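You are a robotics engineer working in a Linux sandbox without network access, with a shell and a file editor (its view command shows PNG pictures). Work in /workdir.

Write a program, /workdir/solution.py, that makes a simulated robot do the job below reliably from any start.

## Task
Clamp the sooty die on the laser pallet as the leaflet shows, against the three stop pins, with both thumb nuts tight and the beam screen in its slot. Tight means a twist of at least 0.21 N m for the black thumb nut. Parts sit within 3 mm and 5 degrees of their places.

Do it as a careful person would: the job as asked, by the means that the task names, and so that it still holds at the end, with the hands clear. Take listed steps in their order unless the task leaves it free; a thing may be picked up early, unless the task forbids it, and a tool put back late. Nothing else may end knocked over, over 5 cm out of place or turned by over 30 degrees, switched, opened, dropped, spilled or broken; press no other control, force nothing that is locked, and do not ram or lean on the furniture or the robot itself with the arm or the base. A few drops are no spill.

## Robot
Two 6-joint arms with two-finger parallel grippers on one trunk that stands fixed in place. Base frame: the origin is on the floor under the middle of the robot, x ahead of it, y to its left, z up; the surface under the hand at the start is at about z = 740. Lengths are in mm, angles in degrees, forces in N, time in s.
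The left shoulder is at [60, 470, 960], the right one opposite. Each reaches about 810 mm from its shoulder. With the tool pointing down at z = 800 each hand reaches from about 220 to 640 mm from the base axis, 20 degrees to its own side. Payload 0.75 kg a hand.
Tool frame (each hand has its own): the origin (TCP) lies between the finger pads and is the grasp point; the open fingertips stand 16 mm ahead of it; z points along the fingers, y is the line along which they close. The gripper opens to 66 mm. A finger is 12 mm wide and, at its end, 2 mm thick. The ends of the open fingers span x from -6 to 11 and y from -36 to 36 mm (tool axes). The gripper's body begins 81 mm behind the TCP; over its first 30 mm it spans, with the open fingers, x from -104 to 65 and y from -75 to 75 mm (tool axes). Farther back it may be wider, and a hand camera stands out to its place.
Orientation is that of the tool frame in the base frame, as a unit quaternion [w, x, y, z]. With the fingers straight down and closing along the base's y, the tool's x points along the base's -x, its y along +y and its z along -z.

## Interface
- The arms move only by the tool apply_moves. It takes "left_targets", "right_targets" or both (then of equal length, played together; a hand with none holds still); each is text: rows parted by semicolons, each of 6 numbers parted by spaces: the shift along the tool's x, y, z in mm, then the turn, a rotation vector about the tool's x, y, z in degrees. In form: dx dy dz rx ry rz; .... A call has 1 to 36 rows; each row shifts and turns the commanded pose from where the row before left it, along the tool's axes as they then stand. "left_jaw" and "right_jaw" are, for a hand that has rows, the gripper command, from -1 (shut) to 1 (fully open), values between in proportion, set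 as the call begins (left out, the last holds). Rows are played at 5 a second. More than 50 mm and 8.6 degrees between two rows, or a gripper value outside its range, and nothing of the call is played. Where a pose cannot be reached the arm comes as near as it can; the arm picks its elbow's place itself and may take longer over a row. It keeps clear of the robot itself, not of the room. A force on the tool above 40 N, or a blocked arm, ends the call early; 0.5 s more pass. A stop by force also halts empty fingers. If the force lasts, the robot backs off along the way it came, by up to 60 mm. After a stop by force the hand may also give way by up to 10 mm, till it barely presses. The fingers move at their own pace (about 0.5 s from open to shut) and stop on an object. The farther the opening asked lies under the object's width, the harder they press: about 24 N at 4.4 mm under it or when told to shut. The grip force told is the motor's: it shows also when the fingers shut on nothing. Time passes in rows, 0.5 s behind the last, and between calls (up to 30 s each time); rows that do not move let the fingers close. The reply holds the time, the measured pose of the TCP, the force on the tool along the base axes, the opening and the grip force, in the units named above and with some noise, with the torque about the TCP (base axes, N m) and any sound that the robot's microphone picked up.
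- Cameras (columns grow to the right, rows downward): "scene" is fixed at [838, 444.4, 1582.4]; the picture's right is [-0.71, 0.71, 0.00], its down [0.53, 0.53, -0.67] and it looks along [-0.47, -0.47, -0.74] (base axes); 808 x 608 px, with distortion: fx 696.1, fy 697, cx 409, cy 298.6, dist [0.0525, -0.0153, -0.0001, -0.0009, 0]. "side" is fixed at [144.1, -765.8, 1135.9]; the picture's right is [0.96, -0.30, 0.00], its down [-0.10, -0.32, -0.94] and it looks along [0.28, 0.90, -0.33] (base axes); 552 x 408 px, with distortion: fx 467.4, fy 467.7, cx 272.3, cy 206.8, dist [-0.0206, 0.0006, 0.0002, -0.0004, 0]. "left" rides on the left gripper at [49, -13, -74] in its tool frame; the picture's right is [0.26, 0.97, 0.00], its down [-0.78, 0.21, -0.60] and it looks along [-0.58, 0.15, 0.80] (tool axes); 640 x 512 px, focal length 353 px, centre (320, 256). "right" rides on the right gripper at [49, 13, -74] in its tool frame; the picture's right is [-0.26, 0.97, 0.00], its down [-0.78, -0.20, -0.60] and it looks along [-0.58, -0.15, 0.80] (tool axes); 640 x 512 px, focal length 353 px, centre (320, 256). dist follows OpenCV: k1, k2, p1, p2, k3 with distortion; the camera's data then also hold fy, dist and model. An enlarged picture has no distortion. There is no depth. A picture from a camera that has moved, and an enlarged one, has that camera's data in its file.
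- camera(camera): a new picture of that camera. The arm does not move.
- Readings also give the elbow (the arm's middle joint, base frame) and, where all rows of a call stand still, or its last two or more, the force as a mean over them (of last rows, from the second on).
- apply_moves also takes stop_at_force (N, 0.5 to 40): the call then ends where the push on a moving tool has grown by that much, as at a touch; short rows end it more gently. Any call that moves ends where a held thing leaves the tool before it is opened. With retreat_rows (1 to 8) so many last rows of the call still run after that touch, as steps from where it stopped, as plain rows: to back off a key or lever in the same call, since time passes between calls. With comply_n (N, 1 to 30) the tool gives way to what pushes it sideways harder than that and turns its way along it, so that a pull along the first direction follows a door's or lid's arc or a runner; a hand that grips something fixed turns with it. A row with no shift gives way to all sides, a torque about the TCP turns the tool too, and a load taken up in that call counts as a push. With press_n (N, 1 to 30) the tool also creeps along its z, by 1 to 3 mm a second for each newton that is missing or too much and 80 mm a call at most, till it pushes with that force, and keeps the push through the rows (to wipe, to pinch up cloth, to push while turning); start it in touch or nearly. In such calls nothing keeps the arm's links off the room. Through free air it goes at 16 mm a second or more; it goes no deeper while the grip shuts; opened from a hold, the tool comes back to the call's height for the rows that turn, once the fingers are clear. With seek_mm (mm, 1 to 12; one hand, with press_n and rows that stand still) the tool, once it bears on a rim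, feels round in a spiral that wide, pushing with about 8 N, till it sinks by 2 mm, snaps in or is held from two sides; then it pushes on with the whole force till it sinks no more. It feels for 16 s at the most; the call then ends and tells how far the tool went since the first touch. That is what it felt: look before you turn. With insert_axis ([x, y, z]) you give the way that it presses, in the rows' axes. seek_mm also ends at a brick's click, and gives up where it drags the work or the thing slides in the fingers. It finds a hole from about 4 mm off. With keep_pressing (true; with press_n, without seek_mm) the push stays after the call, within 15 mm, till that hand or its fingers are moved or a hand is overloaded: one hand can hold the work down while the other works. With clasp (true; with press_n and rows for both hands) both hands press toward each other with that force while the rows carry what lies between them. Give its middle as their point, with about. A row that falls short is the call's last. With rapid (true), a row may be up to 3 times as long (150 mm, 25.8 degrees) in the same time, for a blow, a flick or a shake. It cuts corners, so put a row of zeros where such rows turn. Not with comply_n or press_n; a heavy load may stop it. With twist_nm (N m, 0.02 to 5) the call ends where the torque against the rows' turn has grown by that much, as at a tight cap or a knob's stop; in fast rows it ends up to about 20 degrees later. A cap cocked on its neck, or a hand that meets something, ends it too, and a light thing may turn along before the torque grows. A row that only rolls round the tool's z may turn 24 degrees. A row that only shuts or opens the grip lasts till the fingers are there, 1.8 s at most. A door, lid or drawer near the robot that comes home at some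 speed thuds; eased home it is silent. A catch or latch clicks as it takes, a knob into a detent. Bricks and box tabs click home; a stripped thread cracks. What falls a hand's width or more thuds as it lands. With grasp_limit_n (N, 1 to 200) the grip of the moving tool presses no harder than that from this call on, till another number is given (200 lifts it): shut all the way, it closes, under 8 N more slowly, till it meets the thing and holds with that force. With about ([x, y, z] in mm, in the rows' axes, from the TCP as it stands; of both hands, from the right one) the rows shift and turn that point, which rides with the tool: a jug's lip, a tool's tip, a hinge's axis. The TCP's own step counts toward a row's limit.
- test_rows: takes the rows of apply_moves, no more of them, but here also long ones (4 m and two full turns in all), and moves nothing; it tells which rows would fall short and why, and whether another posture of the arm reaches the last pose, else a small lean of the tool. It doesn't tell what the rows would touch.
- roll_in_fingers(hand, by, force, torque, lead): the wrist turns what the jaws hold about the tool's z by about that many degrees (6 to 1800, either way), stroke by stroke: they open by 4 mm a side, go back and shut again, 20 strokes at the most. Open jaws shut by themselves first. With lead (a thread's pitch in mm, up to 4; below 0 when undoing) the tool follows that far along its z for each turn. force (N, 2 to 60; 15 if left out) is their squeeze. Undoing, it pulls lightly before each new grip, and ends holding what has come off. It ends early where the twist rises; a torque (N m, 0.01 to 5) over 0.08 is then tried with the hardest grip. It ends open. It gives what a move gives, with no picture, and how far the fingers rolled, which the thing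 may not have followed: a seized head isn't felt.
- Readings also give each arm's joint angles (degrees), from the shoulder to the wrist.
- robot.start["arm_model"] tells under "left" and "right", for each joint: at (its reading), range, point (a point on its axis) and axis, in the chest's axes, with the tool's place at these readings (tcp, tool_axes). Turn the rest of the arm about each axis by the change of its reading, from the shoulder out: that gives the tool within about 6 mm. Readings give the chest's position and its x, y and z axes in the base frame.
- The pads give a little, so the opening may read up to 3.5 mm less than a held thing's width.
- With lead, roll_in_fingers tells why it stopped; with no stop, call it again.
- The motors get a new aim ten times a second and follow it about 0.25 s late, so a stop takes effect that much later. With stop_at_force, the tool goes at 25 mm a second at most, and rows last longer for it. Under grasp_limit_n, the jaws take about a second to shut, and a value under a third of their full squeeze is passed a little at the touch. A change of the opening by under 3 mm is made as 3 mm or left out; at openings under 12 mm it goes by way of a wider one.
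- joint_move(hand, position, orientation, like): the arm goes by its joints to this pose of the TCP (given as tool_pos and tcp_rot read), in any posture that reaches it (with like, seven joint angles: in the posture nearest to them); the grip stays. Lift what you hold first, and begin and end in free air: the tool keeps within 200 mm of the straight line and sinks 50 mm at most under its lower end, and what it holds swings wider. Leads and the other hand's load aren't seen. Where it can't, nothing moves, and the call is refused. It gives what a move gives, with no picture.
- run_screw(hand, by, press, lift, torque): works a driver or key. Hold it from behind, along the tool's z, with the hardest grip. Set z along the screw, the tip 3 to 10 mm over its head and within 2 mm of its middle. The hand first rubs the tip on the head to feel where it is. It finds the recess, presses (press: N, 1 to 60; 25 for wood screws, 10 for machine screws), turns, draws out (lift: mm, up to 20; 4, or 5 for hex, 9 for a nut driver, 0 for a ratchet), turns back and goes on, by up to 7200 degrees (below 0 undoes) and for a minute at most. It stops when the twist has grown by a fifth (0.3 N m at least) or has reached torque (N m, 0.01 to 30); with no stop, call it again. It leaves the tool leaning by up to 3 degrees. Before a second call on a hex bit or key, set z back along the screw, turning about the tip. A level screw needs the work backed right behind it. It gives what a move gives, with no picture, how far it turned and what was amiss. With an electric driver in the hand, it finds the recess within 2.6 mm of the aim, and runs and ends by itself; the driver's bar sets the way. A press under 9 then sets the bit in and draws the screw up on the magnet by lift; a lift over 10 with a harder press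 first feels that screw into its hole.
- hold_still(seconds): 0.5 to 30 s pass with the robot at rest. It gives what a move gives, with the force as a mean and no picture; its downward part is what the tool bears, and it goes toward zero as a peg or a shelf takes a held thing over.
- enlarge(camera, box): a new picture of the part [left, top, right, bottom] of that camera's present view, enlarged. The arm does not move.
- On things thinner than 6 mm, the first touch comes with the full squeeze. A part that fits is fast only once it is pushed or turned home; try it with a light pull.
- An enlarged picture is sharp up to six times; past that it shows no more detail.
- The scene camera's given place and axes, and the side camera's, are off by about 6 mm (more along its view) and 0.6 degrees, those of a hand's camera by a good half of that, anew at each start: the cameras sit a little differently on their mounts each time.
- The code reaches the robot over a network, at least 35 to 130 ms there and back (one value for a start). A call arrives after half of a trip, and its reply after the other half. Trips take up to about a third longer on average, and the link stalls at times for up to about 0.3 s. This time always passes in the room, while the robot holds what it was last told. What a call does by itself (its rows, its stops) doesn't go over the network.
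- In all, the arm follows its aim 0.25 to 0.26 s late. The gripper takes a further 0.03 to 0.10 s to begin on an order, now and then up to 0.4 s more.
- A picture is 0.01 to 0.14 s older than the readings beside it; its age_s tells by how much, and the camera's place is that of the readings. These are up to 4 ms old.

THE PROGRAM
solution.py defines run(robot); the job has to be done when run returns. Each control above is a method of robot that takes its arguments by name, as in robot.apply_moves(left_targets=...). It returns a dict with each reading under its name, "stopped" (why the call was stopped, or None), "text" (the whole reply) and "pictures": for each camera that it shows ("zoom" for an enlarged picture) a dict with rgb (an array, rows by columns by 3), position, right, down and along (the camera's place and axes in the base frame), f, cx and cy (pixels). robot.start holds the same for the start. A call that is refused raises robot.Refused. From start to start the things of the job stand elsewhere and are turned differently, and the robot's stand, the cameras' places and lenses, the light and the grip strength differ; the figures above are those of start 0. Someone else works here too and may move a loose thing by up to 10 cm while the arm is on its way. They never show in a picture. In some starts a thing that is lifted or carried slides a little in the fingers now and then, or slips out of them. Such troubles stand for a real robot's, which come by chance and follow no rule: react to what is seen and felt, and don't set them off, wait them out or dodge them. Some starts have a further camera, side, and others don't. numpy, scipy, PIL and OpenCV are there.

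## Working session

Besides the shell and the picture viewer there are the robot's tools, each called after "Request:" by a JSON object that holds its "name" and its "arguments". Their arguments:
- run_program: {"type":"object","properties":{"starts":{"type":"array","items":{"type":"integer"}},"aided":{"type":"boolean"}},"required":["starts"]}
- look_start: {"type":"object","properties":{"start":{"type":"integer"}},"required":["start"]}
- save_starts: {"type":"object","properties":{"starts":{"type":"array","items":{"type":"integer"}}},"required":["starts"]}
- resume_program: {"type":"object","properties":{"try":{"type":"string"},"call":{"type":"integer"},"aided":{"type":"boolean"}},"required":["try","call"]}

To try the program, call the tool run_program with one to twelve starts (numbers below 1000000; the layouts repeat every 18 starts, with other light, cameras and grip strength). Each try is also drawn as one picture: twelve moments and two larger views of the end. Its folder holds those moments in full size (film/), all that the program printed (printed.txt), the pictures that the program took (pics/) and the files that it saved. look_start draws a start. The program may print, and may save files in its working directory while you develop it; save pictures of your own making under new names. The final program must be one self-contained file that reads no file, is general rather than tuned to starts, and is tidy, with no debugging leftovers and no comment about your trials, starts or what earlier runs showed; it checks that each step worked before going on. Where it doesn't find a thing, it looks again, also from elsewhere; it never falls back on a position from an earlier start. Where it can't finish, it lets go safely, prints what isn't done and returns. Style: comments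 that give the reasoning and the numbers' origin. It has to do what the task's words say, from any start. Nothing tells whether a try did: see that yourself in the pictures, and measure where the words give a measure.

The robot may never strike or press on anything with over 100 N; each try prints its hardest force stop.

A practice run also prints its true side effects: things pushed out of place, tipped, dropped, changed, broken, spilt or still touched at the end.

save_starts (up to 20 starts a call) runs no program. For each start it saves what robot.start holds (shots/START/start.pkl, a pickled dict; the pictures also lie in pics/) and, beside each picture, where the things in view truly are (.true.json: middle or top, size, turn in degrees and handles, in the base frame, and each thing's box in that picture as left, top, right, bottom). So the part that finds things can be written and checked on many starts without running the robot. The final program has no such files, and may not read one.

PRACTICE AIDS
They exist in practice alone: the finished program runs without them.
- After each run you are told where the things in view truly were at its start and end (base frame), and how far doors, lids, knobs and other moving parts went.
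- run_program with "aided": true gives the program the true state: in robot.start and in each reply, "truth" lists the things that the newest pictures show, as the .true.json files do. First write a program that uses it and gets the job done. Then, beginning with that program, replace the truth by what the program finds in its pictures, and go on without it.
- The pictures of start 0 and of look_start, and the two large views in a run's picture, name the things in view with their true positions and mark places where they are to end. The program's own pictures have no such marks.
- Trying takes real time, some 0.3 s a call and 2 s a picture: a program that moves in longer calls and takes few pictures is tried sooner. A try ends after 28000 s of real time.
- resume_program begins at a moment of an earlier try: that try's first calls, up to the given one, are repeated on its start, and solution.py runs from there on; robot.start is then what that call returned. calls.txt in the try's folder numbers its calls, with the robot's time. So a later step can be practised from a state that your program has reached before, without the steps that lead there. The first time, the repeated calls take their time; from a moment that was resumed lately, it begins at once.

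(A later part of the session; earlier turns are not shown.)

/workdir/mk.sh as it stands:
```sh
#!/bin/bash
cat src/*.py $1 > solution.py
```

View /workdir/pics/m.png

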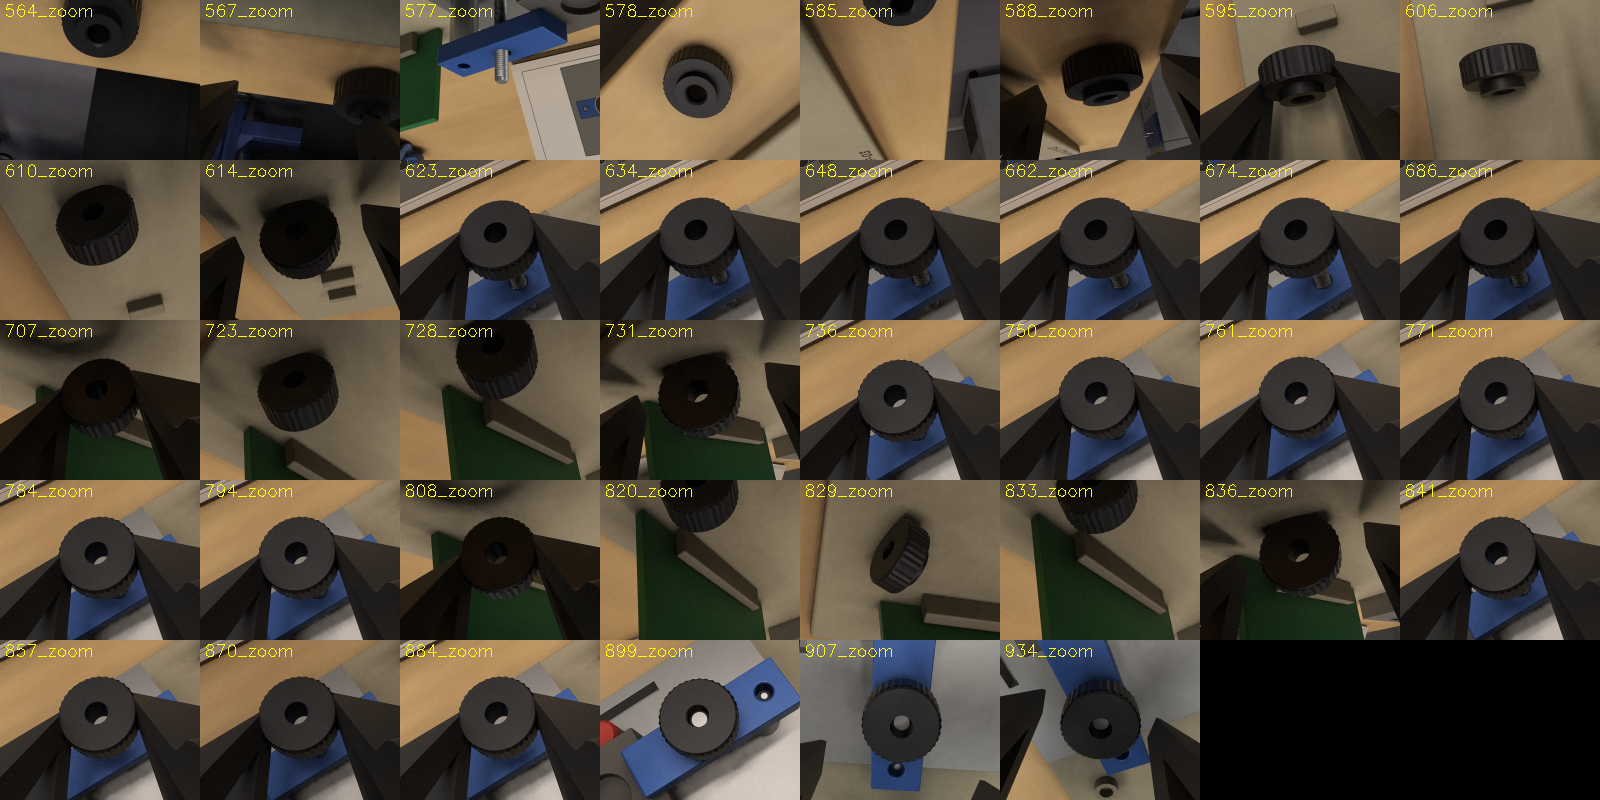

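```bash
cd /workdir && cat > t83.py <<'EOF'
import re,glob,collections
R=collections.defaultdict(list)
for f in sorted(glob.glob('runs/01[89]*/notes.txt')+glob.glob('runs/02[01]*/notes.txt')):
    cur=None
    for l in open(f):
        w=l.split()
        if len(w)<3: continue
        if w[2]=='MOVE':
            m=re.search(r'MOVE (\w+) ([a-z ]+) [\d.]+ (.*?) \[',l); cur=[m[1],m[2],m[3],0,None]
        elif w[2]=='down' and cur:
            x=float(w[3])
            if cur[4] is None or x>cur[4]+3: cur[3]+=1
            cur[4]=x
        elif w[2] in('PLACED','TROUBLE') and cur:
            m=re.search(r'\((-?\d+), (-?\d+)\)',cur[2])
            if m and abs(int(m[1]))<60 and abs(int(m[2]))<110 and cur[3]: R[cur[1],cur[0]].append((cur[3],f.split('/')[1]))
            cur=None
for k,v in sorted(R.items()):
    print(k,len(v),sorted(collections.Counter(n for n,_ in v).items()),[(n,r) for n,r in v if n>2])
EOF
python t83.py; sed -n '/^class Hand/,$p' src/45_hand.py
```

```text
('beam screen', 'left') 9 [(1, 8), (6, 1)] [(6, '018_start26')]
('beam screen', 'right') 37 [(1, 31), (2, 4), (3, 1), (4, 1)] [(3, '021_start71'), (4, '021_start82')]
('die', 'left') 33 [(1, 33)] []
('die', 'right') 23 [(1, 21), (6, 2)] [(6, '019_start37'), (6, '021_start54')]
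('heel post', 'left') 82 [(1, 73), (2, 7), (4, 1), (6, 1)] [(6, '018_start19'), (4, '021_start74')]
('heel post', 'right') 8 [(1, 6), (2, 1), (4, 1)] [(4, '021_start74')]
('rest bar', 'left') 87 [(1, 85), (2, 2)] []
('rest bar', 'right') 6 [(1, 6)] []
('stop pin', 'left') 138 [(1, 125), (2, 11), (3, 1), (4, 1)] [(3, '018_start33'), (4, '020_start64')]
('stop pin', 'right') 3 [(1, 3)] []
('strap clamp', 'left') 43 [(1, 42), (2, 1)] []
('strap clamp', 'right') 45 [(1, 37), (2, 7), (4, 1)] [(4, '021_start71')]
('thumb nut', 'left') 78 [(1, 77), (2, 1)] []
('thumb nut', 'right') 10 [(1, 10)] []
class Hand(Arm):
    def __init__(self, robot, side, site):
        super().__init__(robot, side)
        self.site = site
        self.part, self.hold = None, None       # what it holds, and that part's pose in the tool's frame
        self.width = 0.0                        # of that part, between the pads
        self.dangling = False                   # whether that part has all but slipped out
        self.mishaps = 0                        # how often it got into trouble with a part for the present seat
        self.gain = np.ones(3)                  # the last white balance of its camera
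        self.parked, self.watching = False, None
        self.parking = self.inverse(pose(pointing_down(0), (290, -430 * self.sign, 1010)))

    def body(self):
        """Fingers, gripper and forearm as (shape, world pose)."""
        elbow, wrist, _ = self.links(self.q + self._offsets(self.q, self.state))
        forearm = Shape().block((-45, -45, 0), (45, 45, FOREARM))
        return ([(shape, self.tool @ shift(y=side * self.opening / 2)) for side, shape in FINGERS.items()]
                + [(GRIPPER, self.tool), (forearm, self.stand() @ pose(shortest_turn(UP, wrist - elbow), elbow))])

    def outward(self, point):
        return heading(point - apply(self.stand(), self.shoulder))

    def cloud(self, laden=True):
        """Points all over the hand and what it holds, in the tool's frame."""
        held = [apply(self.hold, self.part.kind.skin)] if self.part and laden else []
        return np.vstack([GRIPPER_SKIN, finger_points(self.opening)[::3], finger_points(FULL_OPENING)[::3], *held])

    def travel(self, T, opening=None):
        """Straight up, across by the joints well clear of everything, and straight down to T."""
        heights, cloud, start = self.site.heights(self, self.part), self.cloud(), self.true_pose(self.goal)
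        for margin, level in itertools.product((20, 9), range(OVER_LOOSE_PARTS, 330, 25)):
            ends = [shift(z=max(level - apply(E, cloud)[:, 2].min(), 0)) @ E for E in (start, T)]
            first, last = (self.joints_for(E) for E in ends)
            count = int(max(np.abs(last - first).max() / 6, norm(step_between(*ends)[:3]) / 40)) + 1
            # Short first and last steps keep the arm, which trails its aim, from cutting the corners.
            swing = [first + (last - first) * k / count for k in (0, 0.3, *range(1, count), count - 0.3, count)]
            rise = self.line(start, ends[0], 25)[:-1]
            tools = np.array([self.true_pose(q) for q in self.borne(rise + swing, self.q, self.load)[len(rise):]])
            if heights.gap(apply(tools, cloud), margin).min() > margin:
                break
        else:
            raise Trouble(f"the {self.side} hand finds no free way")
        self.parked, self.watching = False, None
        self.follow(rise + swing + self.line(ends[1], T, 20), opening=opening)

    def park(self):
        """Wait high up on its own side, out of the other hand's way."""
        if not self.parked:
            self.travel(self.true_pose(self.parking))
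            self.reset_aim()
            self.parked = True

    def look_from(self, point, distance=250, tilt=15, roll=0, facing=None):
        """Go where the camera sees the point, as near to the wished distance and angles as there is room.

        facing is the heading in which to look; left out, it is outward from the shoulder.
        """
        facing = self.outward(point) if facing is None else facing
        poses, costs = [], []
        for farther, lean, turn, swing in itertools.product(
                (0, 40, 80, 130), (-15, 0, 15, 30, 45), (-60, -30, 0, 30, 60), (-60, -30, 0, 30, 60)):
            R = pointing_down(facing + swing, lean, roll + turn)
            poses.append(pose(R, point - R @ apply(self.mount, SIGHT * (distance + farther))))
            costs.append(farther / 30 + abs(lean - tilt) / 12 + abs(turn) / 25 + abs(swing) / 20)
        poses = np.array(poses)
        costs = costs + strain(self.joints_for(poses))
        points = apply(poses, self.cloud())
        too_low = points[..., 2].min(1) < OVER_LOOSE_PARTS + 20
        heights = self.site.heights(self, self.part)
        # Never over the other hand, which has to be free to rise.
        costs[too_low | (heights.level(points, 20).max(1) > 150) | (heights.gap(points, 20) < 30)] = np.inf
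        if np.isinf(costs.min()):
            raise Trouble(f"the {self.side} hand finds no place to look from")
        self.travel(poses[costs.argmin()])

    def take_view(self, target=FIXTURE):
        """A picture, and by it a new correction of the arm's model."""
        view = self.look()
        view.calibrated = self.calibrate(view, target, self.site.covers(self))
        return view

    def balance(self, view):
        """Take the light's colour and strength from the kit board, if enough of that shows."""
        board = view.without(self.site.loose() + [(PALLET, np.eye(4))]).clear & view.cover([(BOARD, np.eye(4))])
        if board.sum() > 3000:
            self.gain = BOARD_COLOUR / np.maximum(np.median(view.smooth[board], axis=0), 20)
        view.gain = self.gain

    def find_pallet(self):
        """Search a picture for the pallet, wherever it may be, and tie the arm's model to it."""
        view = self.look()
        turns = [rot_z(a) for a in range(-20, 21, 4)]
        places = grid(np.arange(-150, 151, 6), np.arange(-210, 211, 6), (-20, 0, 20))
        found = best_poses(scan(view, PALLET, turns, places, 3, 120), turns, places, 15, 5)
        fit = max((locate([view], FIXTURE, T, (8, 8, 14, 3, 3, 3), tries=2) for _, T in found),
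                  key=lambda fit: fit.merit)
        note("pallet", self.side, fit.share, fit.count, step_between(np.eye(4), fit.pose))
        # The true pose has over 0.8 of its edge points on edges, false ones 0.6 at most.
        if fit.share < 0.7 or fit.count < 150:
            return False
        self.move_on(view.q)
        self.learn(inv(fit.pose) @ self.tool, np.diag([2.0] * 3 + [0.5] * 3) ** 2)
        return True

    def get_ready(self):
        """Learn where the camera, the pallet and the joints truly are. Gives the pictures taken."""
        fingers_seen = False
        for y, roll in ((0, 0), (100, 30), (-100, -30), (0, 60), (0, -60)):
            self.look_from(np.array([0.0, y, 0.0]), 330, 5, roll)
            fingers_seen = fingers_seen or self.find_fingers()
            self.grip(FULL_OPENING)
            if fingers_seen and self.find_pallet():
                break
        else:
            raise Hopeless(f"the {self.side} hand's camera does not find the pallet")
        # Rolls and leans that differ widely tell the joints' offsets apart.
        views = []
        for distance, tilt, roll in ((280, 10, 0), (240, 20, -70), (240, 5, 70), (230, 35, 0)):
            self.look_from(np.zeros(3), distance, tilt, roll)
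            views.append(self.take_view())
        return views
```

```bash
cd /workdir && cat src/40_arm.py; cat src/30_chain.py | sed -n 1,45p
```

```text
# ---------------------------------------------------------------------------
# Moving an arm whose joints are soft and stick, and looking with its camera.
# ---------------------------------------------------------------------------

PICTURE = np.array([640, 512])
FULL_OPENING = 66.0


class Trouble(Exception):
    """A step went wrong in a way that a fresh look and another try may mend."""


class Hopeless(Exception):
    """The job cannot go on."""


class Arm(Chain):
    # A joint slides once its aim leads it by this much (degrees), and gravity pulls the
    # shoulder and the elbow down by SAG for each forearm's length of lever. Both are
    # first guesses from free moves; the leads are learnt anew as the arm works.
    FRICTION = np.array([0.12, 1.12, 0.37, 0.1, 0.15, 0.13])
    SAG = np.array([0, 0.9, 0.36, 0, 0, 0])
    STIFFNESS = np.array([4500.0, 3000.0])      # N mm a degree, of shoulder and elbow
    LIFTS = 11.9        # N m that the shoulder is sure to raise; it holds and lowers far more

    def __init__(self, robot, side):
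        super().__init__(1 if side == "right" else -1)
        self.robot, self.side = robot, side
        self.band, self.bias = self.FRICTION.copy(), np.zeros(6)
        self.way = np.zeros(6)          # which way each joint's aim now leads it
        self.load = 0.0                 # N that the hand carries
        self.aim_known, self.squeezing = False, False
        self._read(robot.start)
        self.aim = self.q.copy()        # the joints of the commanded pose
        self.goal = self.q.copy()       # the joints at which the arm was last meant to be
        first = View(robot.start["pictures"][side])
        self.focal = first.f
        self.mount = self.stated_mount = inv(self.forward(self.q)) @ first.stated

    def _read(self, reply):
        self.reply = reply
        w, x, y, z = reply[self.side + "_tcp_rot"]
        self.q = self.inverse(pose(Rotation.from_quat((x, y, z, w)).as_matrix(), reply[self.side + "_tool_pos"]))
        self.opening = reply[self.side + "_gripper_width"]
        self.force = np.array(reply.get(self.side + "_mean force", reply[self.side + "_wrist_force"]))
        if reply.get("stopped"):
            # After a stop the robot commands the pose that it measures.
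            self.aim, self.goal, self.way, self.aim_known = self.q.copy(), self.q.copy(), np.zeros(6), False
            raise Trouble(f"the {self.side} arm was stopped: {reply['stopped']}")

    @property
    def tool(self):
        return self.true_pose(self.q)

    def aim_for(self, q, way):
        """The aim that takes the joints to q when they move the given ways (-1 to 1; 0 holds them)."""
        aim = q + self.bias + way * self.band - self.SAG * self.bending(q)
        elbow, _, T = self.links(q)
        aim[1:3] -= self.load * norm(T[:2, 3] - np.array([self.shoulder, elbow])[:, :2]) / self.STIFFNESS
        aim[2] = max(aim[2], CRANK + 6)
        return aim

    def play(self, aims, opening=None, **options):
        """Command these joint aims, a row each (more where a row would be too long)."""
        rows = []
        for aim in aims:
            step = step_between(self.forward(self.aim), self.forward(aim))
            count = int(max(norm(step[:3]) / 44, norm(step[3:]) / 8, np.abs(aim - self.aim).max() / 12)) + 1
            poses = [self.forward(q) for q in np.linspace(self.aim, aim, count + 1)]
            rows += [step_between(a, b) for a, b in zip(poses, poses[1:])]
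            self.aim = aim
        if opening is not None:
            self.squeezing = opening == 0
            options[self.side + "_jaw"] = float(np.clip(2 * opening / FULL_OPENING - 1, -1, 1))
        for first in range(0, len(rows), 36):
            text = ";".join(" ".join(f"{v:.4f}" for v in row) for row in rows[first:first + 36])
            self._read(self.robot.apply_moves(**{self.side + "_targets": text}, **options))

    def reset_aim(self):
        """Rows only add to the commanded pose, which can drift; a joint move, in free air, sets it outright."""
        T = self.forward(self.aim)
        x, y, z, w = Rotation.from_matrix(T[:3, :3]).as_quat().tolist()
        try:
            self._read(self.robot.joint_move(hand=self.side, position=T[:3, 3].tolist(), orientation=[w, x, y, z],
                                             like=list(self.reply[self.side + "_joint angles"])))
            self.aim_known = True
        except self.robot.Refused:
            pass

    def moment(self, q, load):
        """What the weight of the arm's three links and of a load puts on the shoulder, in N m."""
        upper, fore = (q[..., 1] + CRANK) * DEG, (q[..., 1] + q[..., 2]) * DEG
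        roll, pitch = q[..., 3] * DEG, q[..., 4] * DEG
        hand = np.sin(fore) * np.cos(pitch) + np.cos(fore) * np.sin(pitch) * np.cos(roll)
        return (6.6 + 0.3 * load) * np.sin(upper) + (3.9 + 0.3 * load) * np.sin(fore) + (0.7 + 0.2 * load) * hand

    def bearable(self, q, before, load):
        """q; but a shoulder that is too laden to rise stays, and the tool leans in to reach the same point."""
        if q[1] >= before[1] or self.moment(before, load) < self.LIFTS:
            return q
        T, axis = self.forward(q), rot_z(self.sign * q[0])[:, 1]
        leans = np.array([turned_about(rot_vec(a * axis), T[:3, 3]) for a in np.arange(0, 50, 0.1)])
        leaning = self.inverse(leans @ T)
        q = leaning[np.abs(leaning[:, 1] - before[1]).argmin()]
        return np.r_[q[0], before[1], q[2:]]

    def borne(self, path, before, load):
        """The path as the arm can follow it from the joints before."""
        return list(itertools.accumulate(path, lambda last, q: self.bearable(q, last, load), initial=before))[1:]

    def follow(self, path, rest=True, learn=True, **options):
        """Take the joints along path, a row for each point, each joint led the way it has to go."""
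        aims, before, way = [], self.q, np.zeros(6)
        for q in self.borne(path, self.q, self.load):
            # A change under 0.04 degrees is lost in the readings' rounding.
            way = np.clip((q - before) / 0.12, -1, 1) * (np.abs(q - before) > 0.04)
            if not aims and np.abs(way - self.way)[1:3].max() > 0.3:
                # Shoulder and elbow take up their friction first, or the wrist would set off without them.
                aims.append(self.aim + (way - self.way) * self.band)
            aims.append(self.aim_for(q, way))
            before = q
        self.goal, self.way = before, way
        if rest:
            # Left leading, shoulder and elbow would creep on by up to 0.4 mm a second.
            self.way = way * (1, 0, 0, 1, 1, 1)
            aims += [aims[-1]] * 2 + [self.aim_for(self.goal, self.way)]
        self.play(aims, **options)
        if learn:
            # With the wrist nearly straight, its two rolls can't be told apart.
            telling = (np.abs(way) > 0.7) & ((abs(self.q[4]) > 20) | (np.arange(6) < 3))
            miss = np.clip(self.goal - self.q, -0.6, 0.6) * telling
            self.bias = np.clip(self.bias + 0.2 * miss, -2 * self.FRICTION, 2 * self.FRICTION)
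            self.band = np.clip(self.band + 0.1 * miss * way, 0.6 * self.FRICTION, 1.4 * self.FRICTION)

    def line(self, here, there, pace):
        """The joints along a straight line between two world poses, pace mm apart at most."""
        step, path = step_between(here, there), []
        for share in np.linspace(0, 1, int(max(norm(step[:3]) / pace, norm(step[3:]) / 7)) + 2)[1:]:
            T = stepped(here, step * share)
            path.append(self.joints_for(T))
        return path

    def glide(self, T, pace=30.0, **options):
        self.follow(self.line(self.true_pose(self.goal), T, pace), **options)

    def settle(self, T, point, across, height=1.5, turn=0.8, tries=8):
        """Bring the tool to T, till that point of its frame is within so many mm of its place."""
        for _ in range(tries):
            miss = apply(self.tool, point) - apply(T, point)
            angle = norm(step_between(T, self.tool)[3:])
            note("settle", self.side, miss, angle, self.joints_for(T) - self.q)
            if norm(miss[:2]) < across and abs(miss[2]) < height and angle < turn:
                return True
            self.follow([self.joints_for(T)])
        return False

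    def grip(self, opening):
        self.play([self.aim] * 2, opening)

    def look(self, at=None, size=None):
        """A picture from the hand's camera; enlarged on a ball of that size round a world point."""
        if at is None:
            picture = self.robot.camera(camera=self.side)["pictures"][self.side]
        else:
            p = apply(inv(self.tool @ self.mount), at)
            span = np.clip(self.focal * size / p[2], PICTURE[1] / 6, PICTURE[1]) * PICTURE / PICTURE[1]
            corner = np.clip(self.focal * p[:2] / p[2] + PICTURE / 2 - span / 2, 0, PICTURE - span)
            box = [int(v) for v in (*corner, *(corner + span))]
            picture = self.robot.enlarge(camera=self.side, box=box)["pictures"]["zoom"]
        view = View(picture)
        # The picture's own pose is given more finely than the tool's reading, and is newer.
        view.q = self.q = self.inverse(view.stated @ inv(self.stated_mount))
        view.camera = self.tool @ self.mount
        view.fingers = [(shape, inv(self.mount) @ shift(y=side * self.opening / 2))
                        for side, shape in FINGERS_SEEN.items()]
        return view

    def calibrate(self, view, target, others):
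        """Correct the arm's model by where the picture shows the target. Tells if it could."""
        doubt = self.move_on(view.q)
        T = self.true_pose(view.q)
        view.camera = T @ self.mount
        fit = fit_edges([view], target, np.eye(4), (3, 3, 3, 1, 1, 1), others, T, (6, 3, 2))
        if doubt.max() > 2 or fit.share < 0.75:
            fit = locate([view], target, np.eye(4), np.clip(doubt, [2] * 3 + [0.5] * 3, [12] * 3 + [3] * 3), others, T)
        # Close over a stud little else of the pallet shows, and that little has to fit well.
        good = fit.share > 0.55 and fit.count > 60 or fit.share > 0.8 and fit.count > 15
        note("calibrate", self.side, fit.share, fit.count, step_between(T, inv(fit.pose) @ T), doubt)
        if good:
            self.learn(inv(fit.pose) @ T, fit.spread)
            view.camera = self.true_pose(view.q) @ self.mount
        return good

    def find_fingers(self):
        """The camera sits up to 10 mm off its stated place; the fingertips in its picture show where."""
        self.grip(36)
        view = self.look(apply(self.tool, (0, 0, 8)), 70)
        view.camera, view.fingers = self.stated_mount, []
        fit = locate([view], fingertip_outline(self.opening), np.eye(4), (4, 4, 5, 0.3, 0.3, 0.3), pivot=view.camera)
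        note("fingers", self.side, fit.share, fit.count, fit.pose[:3, 3])
        if fit.share > 0.8:
            self.mount = inv(fit.pose) @ view.camera
        return fit.share > 0.8
# ---------------------------------------------------------------------------
# An arm's joints: where the readings say the tool is, and where it truly is.
# ---------------------------------------------------------------------------

# Link lengths as robot.start["arm_model"] gives them: the upper arm is cranked.
UPPER_ARM = np.array([59.55, 0.0, 300.0])
FOREARM, HAND = 300.0, 199.7
CRANK = np.arctan2(UPPER_ARM[0], UPPER_ARM[2]) / DEG


class Chain:
    """The six moving joints of one arm, and a Kalman filter for what their readings leave out.

    The filter's state is: the joints' offsets (6), the arm's stand (6), the hand's seat (6),
    the bending of shoulder and elbow (2), and a rest that holds only near the last view (6).
    The task puts the joints' errors at 2 to 6 degrees in all; the stand is at first unknown.
    """

    DOUBT = np.r_[[2.0] * 6, 90, 90, 20, 0.7, 0.7, 8, [1.5] * 3, [0.4] * 3, 0.5, 0.5, [0.4] * 3, [0.1] * 3]
    NEAR = 30.0     # degrees of joint travel over which the rest fades

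    def __init__(self, sign):
        self.sign = sign        # 1 for the right arm, -1 for the left, whose joints count mirrored
        self.shoulder = np.array([60.0, -470.0 * sign, 960.0])
        self.base = shift(-470, -40, -772)      # first guess: the pallet lies amid the hands' reach
        self.state = np.zeros(len(self.DOUBT))
        self.spread = np.diag(self.DOUBT ** 2)
        self.seen_at = np.zeros(6)

    def links(self, q):
        """The elbow, the wrist and the tool's pose, in the base frame."""
        waist = rot_z(self.sign * q[0])
        forearm = waist @ rot_y(q[1] + q[2])
        R = forearm @ rot_z(self.sign * q[3]) @ rot_y(q[4]) @ rot_z(self.sign * q[5])
        elbow = self.shoulder + waist @ rot_y(q[1]) @ UPPER_ARM
        wrist = elbow + FOREARM * forearm[:, 2]
        return elbow, wrist, pose(R, wrist + HAND * R[:, 2])

    def forward(self, q):
        return self.links(q)[2]

    def inverse(self, T):
        """The joints, elbow up, for one pose or a stack of them; out of reach the elbow is straight."""
        w = T[..., :3, 3] - HAND * T[..., :3, 2] - self.shoulder
        upper = norm(UPPER_ARM)
```

```bash
cd /workdir && ./mk.sh && python -c "import ast;ast.parse(open('solution.py').read())"
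```

```text
(no output)
```

Request:
{"name": "run_program", "arguments": {"starts": [133,144,145,146,147,148,149,151,169,187]}}

```text
start 133: the program ran to its end; ended at 1909 s after 1162 calls; force stops 0; side effects: none; picture: runs/027_start133/film.png
truly, at the start (base frame, mm): stop pin middle [544.0, 408.0, 759.0], turned 21.0 degrees; stop pin middle [504.0, 363.0, 759.0], turned -100.0 degrees; stop pin middle [526.0, 207.0, 771.0], turned -118.0 degrees; sooty die middle [444.0, -198.0, 761.0], turned -90.0 degrees; rest bar middle [443.0, 382.0, 750.0], turned 180.0 degrees; heel post middle [379.0, 298.0, 779.0], turned 0.0 degrees; strap clamp middle [360.0, -65.0, 766.0], turned -90.0 degrees; rest bar middle [416.0, 251.0, 762.0], turned -173.0 degrees; heel post middle [481.0, 258.0, 779.0], turned 75.0 degrees; strap clamp middle [360.0, -198.0, 766.0], turned -90.0 degrees; beam screen middle [522.0, -198.0, 787.0], turned -90.0 degrees; black thumb nut middle [376.0, 137.0, 759.0], turned -101.0 degrees; black thumb nut middle [281.0, 80.0, 747.0], turned 73.0 degrees; laser pallet middle [474.0, 30.0, 794.0], turned -90.0 degrees; cream kit board middle [432.0, 30.0, 754.0], turned -90.0 degrees; pallet leaflet middle [742.0, 47.0, 873.0], turned -98.0 degrees
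truly, at the end (base frame, mm): stop pin middle [476.0, 82.0, 779.0], turned 101.0 degrees; stop pin middle [508.0, 7.0, 779.0], turned -80.0 degrees; stop pin middle [508.0, 55.0, 779.0], turned 132.0 degrees; sooty die middle [476.0, 32.0, 797.0], turned 89.0 degrees; rest bar middle [475.0, 55.0, 777.0], turned 90.0 degrees; heel post middle [475.0, -69.0, 786.0], turned 70.0 degrees; strap clamp middle [476.0, 102.0, 812.0], turned 90.0 degrees; rest bar middle [475.0, 7.0, 777.0], turned 90.0 degrees; heel post middle [476.0, 131.0, 786.0], turned 145.0 degrees; strap clamp middle [476.0, -41.0, 812.0], turned -90.0 degrees; beam screen middle [527.0, 30.0, 794.0], turned -90.0 degrees; black thumb nut middle [476.0, 101.0, 825.0], turned -102.0 degrees; black thumb nut middle [475.0, -39.0, 825.0], turned 70.0 degrees; blue t-shirt middle [643.0, -471.0, 786.0], its own corners (two of the hem, then the upper outer ends) [[686.0, -373.0, 742.0], [667.0, -405.0, 741.0], [603.0, -374.0, 771.0], [617.0, -375.0, 744.0]], the middle of its top edge [622.0, -530.0, 819.0], 12% lying open
Done: all parts seen in place, both nuts tight.

start 144: the program ran to its end; ended at 1669 s after 1071 calls; force stops 0; side effects: none; picture: runs/027_start144/film.png
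truly, at the start (base frame, mm): stop pin middle [491.0, 292.0, 771.0], turned -36.0 degrees; stop pin middle [424.0, 274.0, 771.0], turned -54.0 degrees; stop pin middle [462.0, 203.0, 771.0], turned -90.0 degrees; sooty die middle [399.0, -154.0, 761.0], turned 73.0 degrees; rest bar middle [454.0, 337.0, 762.0], turned -117.0 degrees; heel post middle [427.0, 237.0, 779.0], turned -55.0 degrees; strap clamp middle [310.0, -65.0, 766.0], turned -90.0 degrees; rest bar middle [355.0, 389.0, 750.0], turned 165.0 degrees; heel post middle [390.0, 359.0, 767.0], turned 8.0 degrees; strap clamp middle [310.0, -198.0, 766.0], turned -90.0 degrees; beam screen middle [472.0, -198.0, 787.0], turned -90.0 degrees; black thumb nut middle [274.0, 183.0, 759.0], turned -128.0 degrees; black thumb nut middle [325.0, 90.0, 759.0], turned -14.0 degrees; laser pallet middle [424.0, 30.0, 794.0], turned -90.0 degrees; cream kit board middle [382.0, 30.0, 754.0], turned -90.0 degrees; pallet leaflet middle [700.0, -55.0, 873.0], turned -75.0 degrees
truly, at the end (base frame, mm): stop pin middle [457.0, 5.0, 779.0], turned -46.0 degrees; stop pin middle [457.0, 53.0, 779.0], turned -14.0 degrees; stop pin middle [425.0, 81.0, 779.0], turned -75.0 degrees; sooty die middle [424.0, 31.0, 797.0], turned 89.0 degrees; rest bar middle [424.0, 6.0, 777.0], turned -91.0 degrees; heel post middle [424.0, -70.0, 786.0], turned -157.0 degrees; strap clamp middle [424.0, 101.0, 812.0], turned 89.0 degrees; rest bar middle [424.0, 54.0, 777.0], turned -91.0 degrees; heel post middle [425.0, 130.0, 786.0], turned 80.0 degrees; strap clamp middle [424.0, -42.0, 812.0], turned -89.0 degrees; beam screen middle [476.0, 29.0, 794.0], turned 90.0 degrees; black thumb nut middle [424.0, -40.0, 825.0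], turned 134.0 degrees; black thumb nut middle [424.0, 100.0, 825.0], turned -71.0 degrees; blue t-shirt middle [593.0, -471.0, 786.0], its own corners (two of the hem, then the upper outer ends) [[636.0, -373.0, 742.0], [617.0, -405.0, 741.0], [553.0, -374.0, 771.0], [567.0, -375.0, 744.0]], the middle of its top edge [572.0, -530.0, 819.0], 12% lying open
Trouble: the thumb nut is not where it was
Done: all parts seen in place, both nuts tight.

start 145: the program ran to its end; ended at 1828 s after 1159 calls; force stops 0; side effects: none; picture: runs/027_start145/film.png
truly, at the start (base frame, mm): stop pin middle [552.0, 440.0, 759.0], turned 62.0 degrees; stop pin middle [483.0, 396.0, 771.0], turned -93.0 degrees; stop pin middle [461.0, 268.0, 771.0], turned -35.0 degrees; sooty die middle [446.0, -100.0, 761.0], turned 149.0 degrees; rest bar middle [426.0, 309.0, 762.0], turned 175.0 degrees; heel post middle [423.0, 357.0, 779.0], turned 89.0 degrees; strap clamp middle [360.0, -15.0, 766.0], turned -90.0 degrees; rest bar middle [372.0, 378.0, 762.0], turned -118.0 degrees; heel post middle [497.0, 452.0, 767.0], turned 1.0 degrees; strap clamp middle [360.0, -148.0, 766.0], turned -90.0 degrees; beam screen middle [522.0, -148.0, 787.0], turned -90.0 degrees; black thumb nut middle [399.0, 234.0, 759.0], turned -154.0 degrees; black thumb nut middle [337.0, 108.0, 759.0], turned 51.0 degrees; laser pallet middle [474.0, 80.0, 794.0], turned -90.0 degrees; cream kit board middle [432.0, 80.0, 754.0], turned -90.0 degrees; pallet leaflet middle [710.0, 108.0, 873.0], turned -92.0 degrees
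truly, at the end (base frame, mm): stop pin middle [474.0, 130.0, 779.0], turned 151.0 degrees; stop pin middle [508.0, 55.0, 779.0], turned -124.0 degrees; stop pin middle [508.0, 103.0, 779.0], turned 78.0 degrees; sooty die middle [476.0, 80.0, 797.0], turned 89.0 degrees; rest bar middle [474.0, 103.0, 777.0], turned 90.0 degrees; heel post middle [475.0, 179.0, 786.0], turned 159.0 degrees; strap clamp middle [475.0, 151.0, 812.0], turned 91.0 degrees; rest bar middle [474.0, 55.0, 777.0], turned 90.0 degrees; heel post middle [475.0, -21.0, 786.0], turned 130.0 degrees; strap clamp middle [474.0, 7.0, 812.0], turned -90.0 degrees; beam screen middle [527.0, 79.0, 794.0], turned -90.0 degrees; black thumb nut middle [475.0, 9.0, 825.0], turned -146.0 degrees; black thumb nut middle [475.0, 149.0, 825.0], turned -25.0 degrees; blue t-shirt middle [643.0, -421.0, 786.0], its own corners (two of the hem, then the upper outer ends) [[686.0, -323.0, 742.0], [667.0, -355.0, 741.0], [603.0, -324.0, 771.0], [617.0, -325.0, 744.0]], the middle of its top edge [622.0, -480.0, 819.0], 12% lying open
Done: all parts seen in place, both nuts tight.

start 146: the program ran to its end; ended at 1899 s after 1220 calls; force stops 0; side effects: none; picture: runs/027_start146/film.png
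truly, at the start (base frame, mm): stop pin middle [503.0, 345.0, 759.0], turned 63.0 degrees; stop pin middle [555.0, 249.0, 759.0], turned 136.0 degrees; stop pin middle [531.0, 133.0, 771.0], turned 6.0 degrees; sooty die middle [439.0, -269.0, 761.0], turned 20.0 degrees; rest bar middle [355.0, 327.0, 746.0], turned 9.0 degrees; heel post middle [547.0, 357.0, 767.0], turned -130.0 degrees; strap clamp middle [360.0, -115.0, 766.0], turned -90.0 degrees; rest bar middle [426.0, 192.0, 762.0], turned 158.0 degrees; heel post middle [453.0, 316.0, 767.0], turned -160.0 degrees; strap clamp middle [360.0, -248.0, 766.0], turned -90.0 degrees; beam screen middle [522.0, -248.0, 787.0], turned -90.0 degrees; black thumb nut middle [316.0, 115.0, 759.0], turned 59.0 degrees; black thumb nut middle [319.0, 4.0, 759.0], turned -96.0 degrees; laser pallet middle [474.0, -20.0, 794.0], turned -90.0 degrees; cream kit board middle [432.0, -20.0, 754.0], turned -90.0 degrees; pallet leaflet middle [718.0, -126.0, 873.0], turned -98.0 degrees
truly, at the end (base frame, mm): stop pin middle [509.0, -45.0, 779.0], turned 12.0 degrees; stop pin middle [476.0, 30.0, 779.0], turned -55.0 degrees; stop pin middle [509.0, 4.0, 779.0], turned -55.0 degrees; sooty die middle [476.0, -20.0, 797.0], turned 90.0 degrees; rest bar middle [475.0, -44.0, 777.0], turned -90.0 degrees; heel post middle [476.0, -120.0, 786.0], turned -77.0 degrees; strap clamp middle [476.0, -92.0, 812.0], turned -89.0 degrees; rest bar middle [476.0, 4.0, 777.0], turned 90.0 degrees; heel post middle [477.0, 80.0, 786.0], turned -80.0 degrees; strap clamp middle [477.0, 52.0, 812.0], turned 90.0 degrees; beam screen middle [528.0, -21.0, 794.0], turned -90.0 degrees; black thumb nut middle [476.0, -90.0,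 825.0], turned -71.0 degrees; black thumb nut middle [476.0, 50.0, 825.0], turned 54.0 degrees; blue t-shirt middle [643.0, -521.0, 786.0], its own corners (two of the hem, then the upper outer ends) [[686.0, -423.0, 742.0], [667.0, -455.0, 741.0], [603.0, -424.0, 771.0], [617.0, -425.0, 744.0]], the middle of its top edge [622.0, -580.0, 819.0], 12% lying open
Trouble: the left arm was stopped: stopped in row 6 (left hand): the held thing left the tool; the commanded pose is now the measured one
Done: all parts seen in place, both nuts tight.

start 147: the program ran to its end; ended at 1800 s after 1123 calls; force stops 0; side effects: none; picture: runs/027_start147/film.png
truly, at the start (base frame, mm): stop pin middle [481.0, 463.0, 759.0], turned 59.0 degrees; stop pin middle [442.0, 348.0, 771.0], turned 109.0 degrees; stop pin middle [462.0, 253.0, 771.0], turned -90.0 degrees; sooty die middle [394.0, -148.0, 761.0], turned -90.0 degrees; rest bar middle [368.0, 456.0, 750.0], turned 142.0 degrees; heel post middle [421.0, 458.0, 767.0], turned 159.0 degrees; strap clamp middle [310.0, -15.0, 766.0], turned -90.0 degrees; rest bar middle [370.0, 337.0, 762.0], turned -13.0 degrees; heel post middle [454.0, 291.0, 779.0], turned -37.0 degrees; strap clamp middle [310.0, -148.0, 766.0], turned -90.0 degrees; beam screen middle [472.0, -148.0, 787.0], turned -90.0 degrees; black thumb nut middle [271.0, 218.0, 759.0], turned -18.0 degrees; black thumb nut middle [313.0, 136.0, 759.0], turned 113.0 degrees; laser pallet middle [424.0, 80.0, 794.0], turned -90.0 degrees; cream kit board middle [382.0, 80.0, 754.0], turned -90.0 degrees; pallet leaflet middle [694.0, -20.0, 873.0], turned -99.0 degrees
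truly, at the end (base frame, mm): stop pin middle [457.0, 57.0, 779.0], turned -130.0 degrees; stop pin middle [424.0, 132.0, 779.0], turned -163.0 degrees; stop pin middle [457.0, 105.0, 779.0], turned -90.0 degrees; sooty die middle [425.0, 82.0, 797.0], turned 89.0 degrees; rest bar middle [424.0, 105.0, 777.0], turned 90.0 degrees; heel post middle [424.0, -19.0, 786.0], turned 159.0 degrees; strap clamp middle [424.0, 154.0, 812.0], turned 90.0 degrees; rest bar middle [424.0, 57.0, 777.0], turned -91.0 degrees; heel post middle [425.0, 181.0, 787.0], turned 33.0 degrees; strap clamp middle [424.0, 10.0, 812.0], turned -89.0 degrees; beam screen middle [476.0, 81.0, 794.0], turned -90.0 degrees; black thumb nut middle [424.0, 11.0, 825.0], turned 106.0 degrees; black thumb nut middle [424.0, 151.0, 825.0], turned 61.0 degrees; blue t-shirt middle [593.0, -421.0, 786.0], its own corners (two of the hem, then the upper outer ends) [[636.0, -323.0, 742.0], [618.0, -355.0, 741.0], [554.0, -324.0, 771.0], [568.0, -325.0, 744.0]], the middle of its top edge [572.0, -479.0, 819.0], 12% lying open
Done: all parts seen in place, both nuts tight.

start 148: the program ran to its end; ended at 1830 s after 1169 calls; force stops 0; side effects: none; picture: runs/027_start148/film.png
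truly, at the start (base frame, mm): stop pin middle [478.0, 380.0, 771.0], turned 61.0 degrees; stop pin middle [581.0, 343.0, 748.0], turned -93.0 degrees; stop pin middle [546.0, 253.0, 771.0], turned -46.0 degrees; sooty die middle [444.0, -148.0, 761.0], turned -90.0 degrees; rest bar middle [408.0, 356.0, 762.0], turned 38.0 degrees; heel post middle [548.0, 446.0, 767.0], turned 66.0 degrees; strap clamp middle [360.0, -15.0, 766.0], turned -90.0 degrees; rest bar middle [388.0, 308.0, 762.0], turned -80.0 degrees; heel post middle [505.0, 463.0, 767.0], turned -28.0 degrees; strap clamp middle [360.0, -148.0, 766.0], turned -90.0 degrees; beam screen middle [522.0, -148.0, 787.0], turned -90.0 degrees; black thumb nut middle [346.0, 228.0, 759.0], turned -122.0 degrees; black thumb nut middle [371.0, 161.0, 759.0], turned -132.0 degrees; cream kit board middle [432.0, 80.0, 754.0], turned -90.0 degrees; laser pallet middle [474.0, 80.0, 794.0], turned -90.0 degrees
truly, at the end (base frame, mm): stop pin middle [505.0, 57.0, 779.0], turned 141.0 degrees; stop pin middle [473.0, 132.0, 779.0], turned -124.0 degrees; stop pin middle [505.0, 105.0, 779.0], turned -46.0 degrees; sooty die middle [473.0, 82.0, 797.0], turned 90.0 degrees; rest bar middle [472.0, 105.0, 777.0], turned -90.0 degrees; heel post middle [473.0, 181.0, 786.0], turned 136.0 degrees; strap clamp middle [473.0, 152.0, 812.0], turned 90.0 degrees; rest bar middle [472.0, 57.0, 777.0], turned -90.0 degrees; heel post middle [472.0, -19.0, 787.0], turned -78.0 degrees; strap clamp middle [472.0, 9.0, 812.0], turned -90.0 degrees; beam screen middle [524.0, 81.0, 794.0], turned -90.0 degrees; black thumb nut middle [473.0, 151.0, 825.0], turned 168.0 degrees; black thumb nut middle [472.0, 11.0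, 825.0], turned 177.0 degrees; blue t-shirt middle [643.0, -421.0, 786.0], its own corners (two of the hem, then the upper outer ends) [[686.0, -323.0, 742.0], [668.0, -355.0, 741.0], [604.0, -324.0, 771.0], [618.0, -325.0, 744.0]], the middle of its top edge [622.0, -479.0, 819.0], 12% lying open
Trouble: the left arm was stopped: stopped in row 7 (left hand): the held thing left the tool; the commanded pose is now the measured one
Done: all parts seen in place, both nuts tight.

start 149: the program ran to its end; ended at 1818 s after 1145 calls; force stops 0; side effects: none; picture: runs/027_start149/film.png
truly, at the start (base frame, mm): stop pin middle [412.0, 391.0, 771.0], turned 115.0 degrees; stop pin middle [431.0, 329.0, 771.0], turned 105.0 degrees; stop pin middle [479.0, 248.0, 771.0], turned 59.0 degrees; sooty die middle [394.0, -148.0, 761.0], turned -90.0 degrees; rest bar middle [521.0, 335.0, 750.0], turned 145.0 degrees; heel post middle [440.0, 377.0, 779.0], turned -172.0 degrees; strap clamp middle [310.0, -15.0, 766.0], turned -90.0 degrees; rest bar middle [469.0, 427.0, 750.0], turned -26.0 degrees; heel post middle [378.0, 431.0, 767.0], turned -103.0 degrees; strap clamp middle [310.0, -148.0, 766.0], turned -90.0 degrees; beam screen middle [472.0, -148.0, 787.0], turned -90.0 degrees; black thumb nut middle [277.0, 194.0, 759.0], turned 42.0 degrees; black thumb nut middle [329.0, 116.0, 759.0], turned 25.0 degrees; laser pallet middle [424.0, 80.0, 794.0], turned -90.0 degrees; cream kit board middle [382.0, 80.0, 754.0], turned -90.0 degrees; pallet leaflet middle [672.0, -31.0, 873.0], turned -81.0 degrees
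truly, at the end (base frame, mm): stop pin middle [426.0, 129.0, 779.0], turned 76.0 degrees; stop pin middle [458.0, 54.0, 779.0], turned -157.0 degrees; stop pin middle [459.0, 102.0, 779.0], turned 59.0 degrees; sooty die middle [425.0, 79.0, 797.0], turned 90.0 degrees; rest bar middle [425.0, 102.0, 777.0], turned -90.0 degrees; heel post middle [426.0, -22.0, 786.0], turned -3.0 degrees; strap clamp middle [427.0, 149.0, 812.0], turned 89.0 degrees; rest bar middle [425.0, 54.0, 777.0], turned -90.0 degrees; heel post middle [426.0, 178.0, 786.0], turned -34.0 degrees; strap clamp middle [426.0, 7.0, 812.0], turned -90.0 degrees; beam screen middle [477.0, 77.0, 794.0], turned -90.0 degrees; black thumb nut middle [425.0, 8.0, 825.0], turned 178.0 degrees; black thumb nut middle [426.0, 148.0, 825.0], turned -20.0 degrees; blue t-shirt middle [593.0, -421.0, 786.0], its own corners (two of the hem, then the upper outer ends) [[636.0, -323.0, 742.0], [618.0, -355.0, 741.0], [554.0, -324.0, 771.0], [568.0, -325.0, 744.0]], the middle of its top edge [572.0, -479.0, 819.0], 12% lying open; cream kit board middle [383.0, 79.0, 754.0], turned -90.0 degrees; laser pallet middle [426.0, 78.0, 794.0], turned -90.0 degrees
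Trouble: the right arm was stopped: stopped in row 1 (right hand): the held thing left the tool; the commanded pose is now the measured one
Trouble: the left arm was stopped: stopped in row 6 (left hand): the held thing left the tool; the commanded pose is now the measured one
Done: all parts seen in place, both nuts tight.

start 151: the program ran to its end; ended at 1899 s after 1223 calls; force stops 0; side effects: none; picture: runs/027_start151/film.png
truly, at the start (base frame, mm): stop pin middle [544.0, 408.0, 759.0], turned 21.0 degrees; stop pin middle [504.0, 363.0, 759.0], turned -100.0 degrees; stop pin middle [526.0, 207.0, 771.0], turned -118.0 degrees; sooty die middle [444.0, -198.0, 761.0], turned -90.0 degrees; rest bar middle [443.0, 382.0, 750.0], turned 180.0 degrees; heel post middle [379.0, 298.0, 779.0], turned 0.0 degrees; strap clamp middle [360.0, -65.0, 766.0], turned -90.0 degrees; rest bar middle [416.0, 251.0, 762.0], turned -173.0 degrees; heel post middle [481.0, 258.0, 779.0], turned 75.0 degrees; strap clamp middle [360.0, -198.0, 766.0], turned -90.0 degrees; beam screen middle [522.0, -198.0, 787.0], turned -90.0 degrees; black thumb nut middle [376.0, 137.0, 759.0], turned -101.0 degrees; black thumb nut middle [281.0, 80.0, 747.0], turned 73.0 degrees; laser pallet middle [474.0, 30.0, 794.0], turned -90.0 degrees; cream kit board middle [432.0, 30.0, 754.0], turned -90.0 degrees; pallet leaflet middle [742.0, 47.0, 873.0], turned -98.0 degrees
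truly, at the end (base frame, mm): stop pin middle [509.0, 6.0, 779.0], turned -10.0 degrees; stop pin middle [477.0, 81.0, 779.0], turned -10.0 degrees; stop pin middle [510.0, 54.0, 779.0], turned 123.0 degrees; sooty die middle [477.0, 31.0, 797.0], turned 90.0 degrees; rest bar middle [476.0, 54.0, 777.0], turned 90.0 degrees; heel post middle [477.0, 130.0, 786.0], turned 70.0 degrees; strap clamp middle [478.0, 101.0, 812.0], turned 90.0 degrees; rest bar middle [476.0, 6.0, 777.0], turned 90.0 degrees; heel post middle [477.0, -69.0, 786.0], turned -26.0 degrees; strap clamp middle [477.0, -42.0, 812.0], turned -90.0 degrees; beam screen middle [529.0, 30.0, 794.0], turned -90.0 degrees; black thumb nut middle [477.0, 100.0, 825.0], turned -63.0 degrees; black thumb nut middle [476.0, -40.0, 825.0], turned 74.0 degrees; blue t-shirt middle [643.0, -471.0, 786.0], its own corners (two of the hem, then the upper outer ends) [[686.0, -373.0, 742.0], [667.0, -405.0, 741.0], [603.0, -374.0, 771.0], [617.0, -375.0, 744.0]], the middle of its top edge [622.0, -530.0, 819.0], 12% lying open
Done: all parts seen in place, both nuts tight.

start 169: the program ran to its end; ended at 1912 s after 1162 calls; force stops 0; side effects: none; picture: runs/027_start169/film.png
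truly, at the start (base frame, mm): stop pin middle [544.0, 408.0, 759.0], turned 21.0 degrees; stop pin middle [504.0, 363.0, 759.0], turned -100.0 degrees; stop pin middle [526.0, 207.0, 771.0], turned -118.0 degrees; sooty die middle [444.0, -198.0, 761.0], turned -90.0 degrees; rest bar middle [443.0, 382.0, 750.0], turned 180.0 degrees; heel post middle [379.0, 298.0, 779.0], turned 0.0 degrees; strap clamp middle [360.0, -65.0, 766.0], turned -90.0 degrees; rest bar middle [416.0, 251.0, 762.0], turned -173.0 degrees; heel post middle [481.0, 258.0, 779.0], turned 75.0 degrees; strap clamp middle [360.0, -198.0, 766.0], turned -90.0 degrees; beam screen middle [522.0, -198.0, 787.0], turned -90.0 degrees; black thumb nut middle [376.0, 137.0, 759.0], turned -101.0 degrees; black thumb nut middle [281.0, 80.0, 747.0], turned 73.0 degrees; laser pallet middle [474.0, 30.0, 794.0], turned -90.0 degrees; cream kit board middle [432.0, 30.0, 754.0], turned -90.0 degrees; pallet leaflet middle [742.0, 47.0, 873.0], turned -98.0 degrees
truly, at the end (base frame, mm): stop pin middle [476.0, 82.0, 779.0], turned 110.0 degrees; stop pin middle [509.0, 6.0, 779.0], turned 169.0 degrees; stop pin middle [509.0, 55.0, 779.0], turned 112.0 degrees; sooty die middle [476.0, 32.0, 797.0], turned 90.0 degrees; rest bar middle [476.0, 55.0, 777.0], turned -90.0 degrees; heel post middle [477.0, 130.0, 786.0], turned 70.0 degrees; strap clamp middle [477.0, 102.0, 812.0], turned 90.0 degrees; rest bar middle [476.0, 7.0, 777.0], turned 90.0 degrees; heel post middle [476.0, -69.0, 786.0], turned -25.0 degrees; strap clamp middle [477.0, -40.0, 812.0], turned -90.0 degrees; beam screen middle [528.0, 30.0, 794.0], turned -90.0 degrees; black thumb nut middle [476.0, 101.0, 825.0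], turned -68.0 degrees; black thumb nut middle [476.0, -39.0, 825.0], turned 69.0 degrees; blue t-shirt middle [643.0, -471.0, 786.0], its own corners (two of the hem, then the upper outer ends) [[686.0, -373.0, 742.0], [667.0, -405.0, 741.0], [603.0, -374.0, 771.0], [617.0, -375.0, 744.0]], the middle of its top edge [622.0, -530.0, 819.0], 12% lying open
Done: all parts seen in place, both nuts tight.

start 187: the program ran to its end; ended at 1982 s after 1223 calls; force stops 0; side effects: none; picture: runs/027_start187/film.png
truly, at the start (base frame, mm): stop pin middle [544.0, 408.0, 759.0], turned 21.0 degrees; stop pin middle [504.0, 363.0, 759.0], turned -100.0 degrees; stop pin middle [526.0, 207.0, 771.0], turned -118.0 degrees; sooty die middle [444.0, -198.0, 761.0], turned -90.0 degrees; rest bar middle [443.0, 382.0, 750.0], turned 180.0 degrees; heel post middle [379.0, 298.0, 779.0], turned 0.0 degrees; strap clamp middle [360.0, -65.0, 766.0], turned -90.0 degrees; rest bar middle [416.0, 251.0, 762.0], turned -173.0 degrees; heel post middle [481.0, 258.0, 779.0], turned 75.0 degrees; strap clamp middle [360.0, -198.0, 766.0], turned -90.0 degrees; beam screen middle [522.0, -198.0, 787.0], turned -90.0 degrees; black thumb nut middle [376.0, 137.0, 759.0], turned -101.0 degrees; black thumb nut middle [281.0, 80.0, 747.0], turned 73.0 degrees; laser pallet middle [474.0, 30.0, 794.0], turned -90.0 degrees; cream kit board middle [432.0, 30.0, 754.0], turned -90.0 degrees; pallet leaflet middle [742.0, 47.0, 873.0], turned -98.0 degrees
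truly, at the end (base frame, mm): stop pin middle [474.0, 79.0, 779.0], turned 104.0 degrees; stop pin middle [506.0, 5.0, 779.0], turned -70.0 degrees; stop pin middle [507.0, 53.0, 779.0], turned 122.0 degrees; sooty die middle [474.0, 28.0, 797.0], turned -91.0 degrees; rest bar middle [474.0, 53.0, 777.0], turned -90.0 degrees; heel post middle [474.0, 129.0, 786.0], turned 70.0 degrees; strap clamp middle [475.0, 100.0, 812.0], turned 90.0 degrees; rest bar middle [474.0, 5.0, 777.0], turned 89.0 degrees; heel post middle [473.0, -71.0, 786.0], turned 134.0 degrees; strap clamp middle [474.0, -42.0, 812.0], turned -90.0 degrees; beam screen middle [525.0, 28.0, 794.0], turned -90.0 degrees; black thumb nut middle [474.0, 99.0, 825.0], turned -103.0 degrees; black thumb nut middle [473.0, -41.0, 825.0], turned 76.0 degrees; blue t-shirt middle [643.0, -471.0, 786.0], its own corners (two of the hem, then the upper outer ends) [[686.0, -373.0, 742.0], [667.0, -405.0, 741.0], [603.0, -374.0, 771.0], [617.0, -375.0, 744.0]], the middle of its top edge [622.0, -530.0, 819.0], 12% lying open
Done: all parts seen in place, both nuts tight.
```

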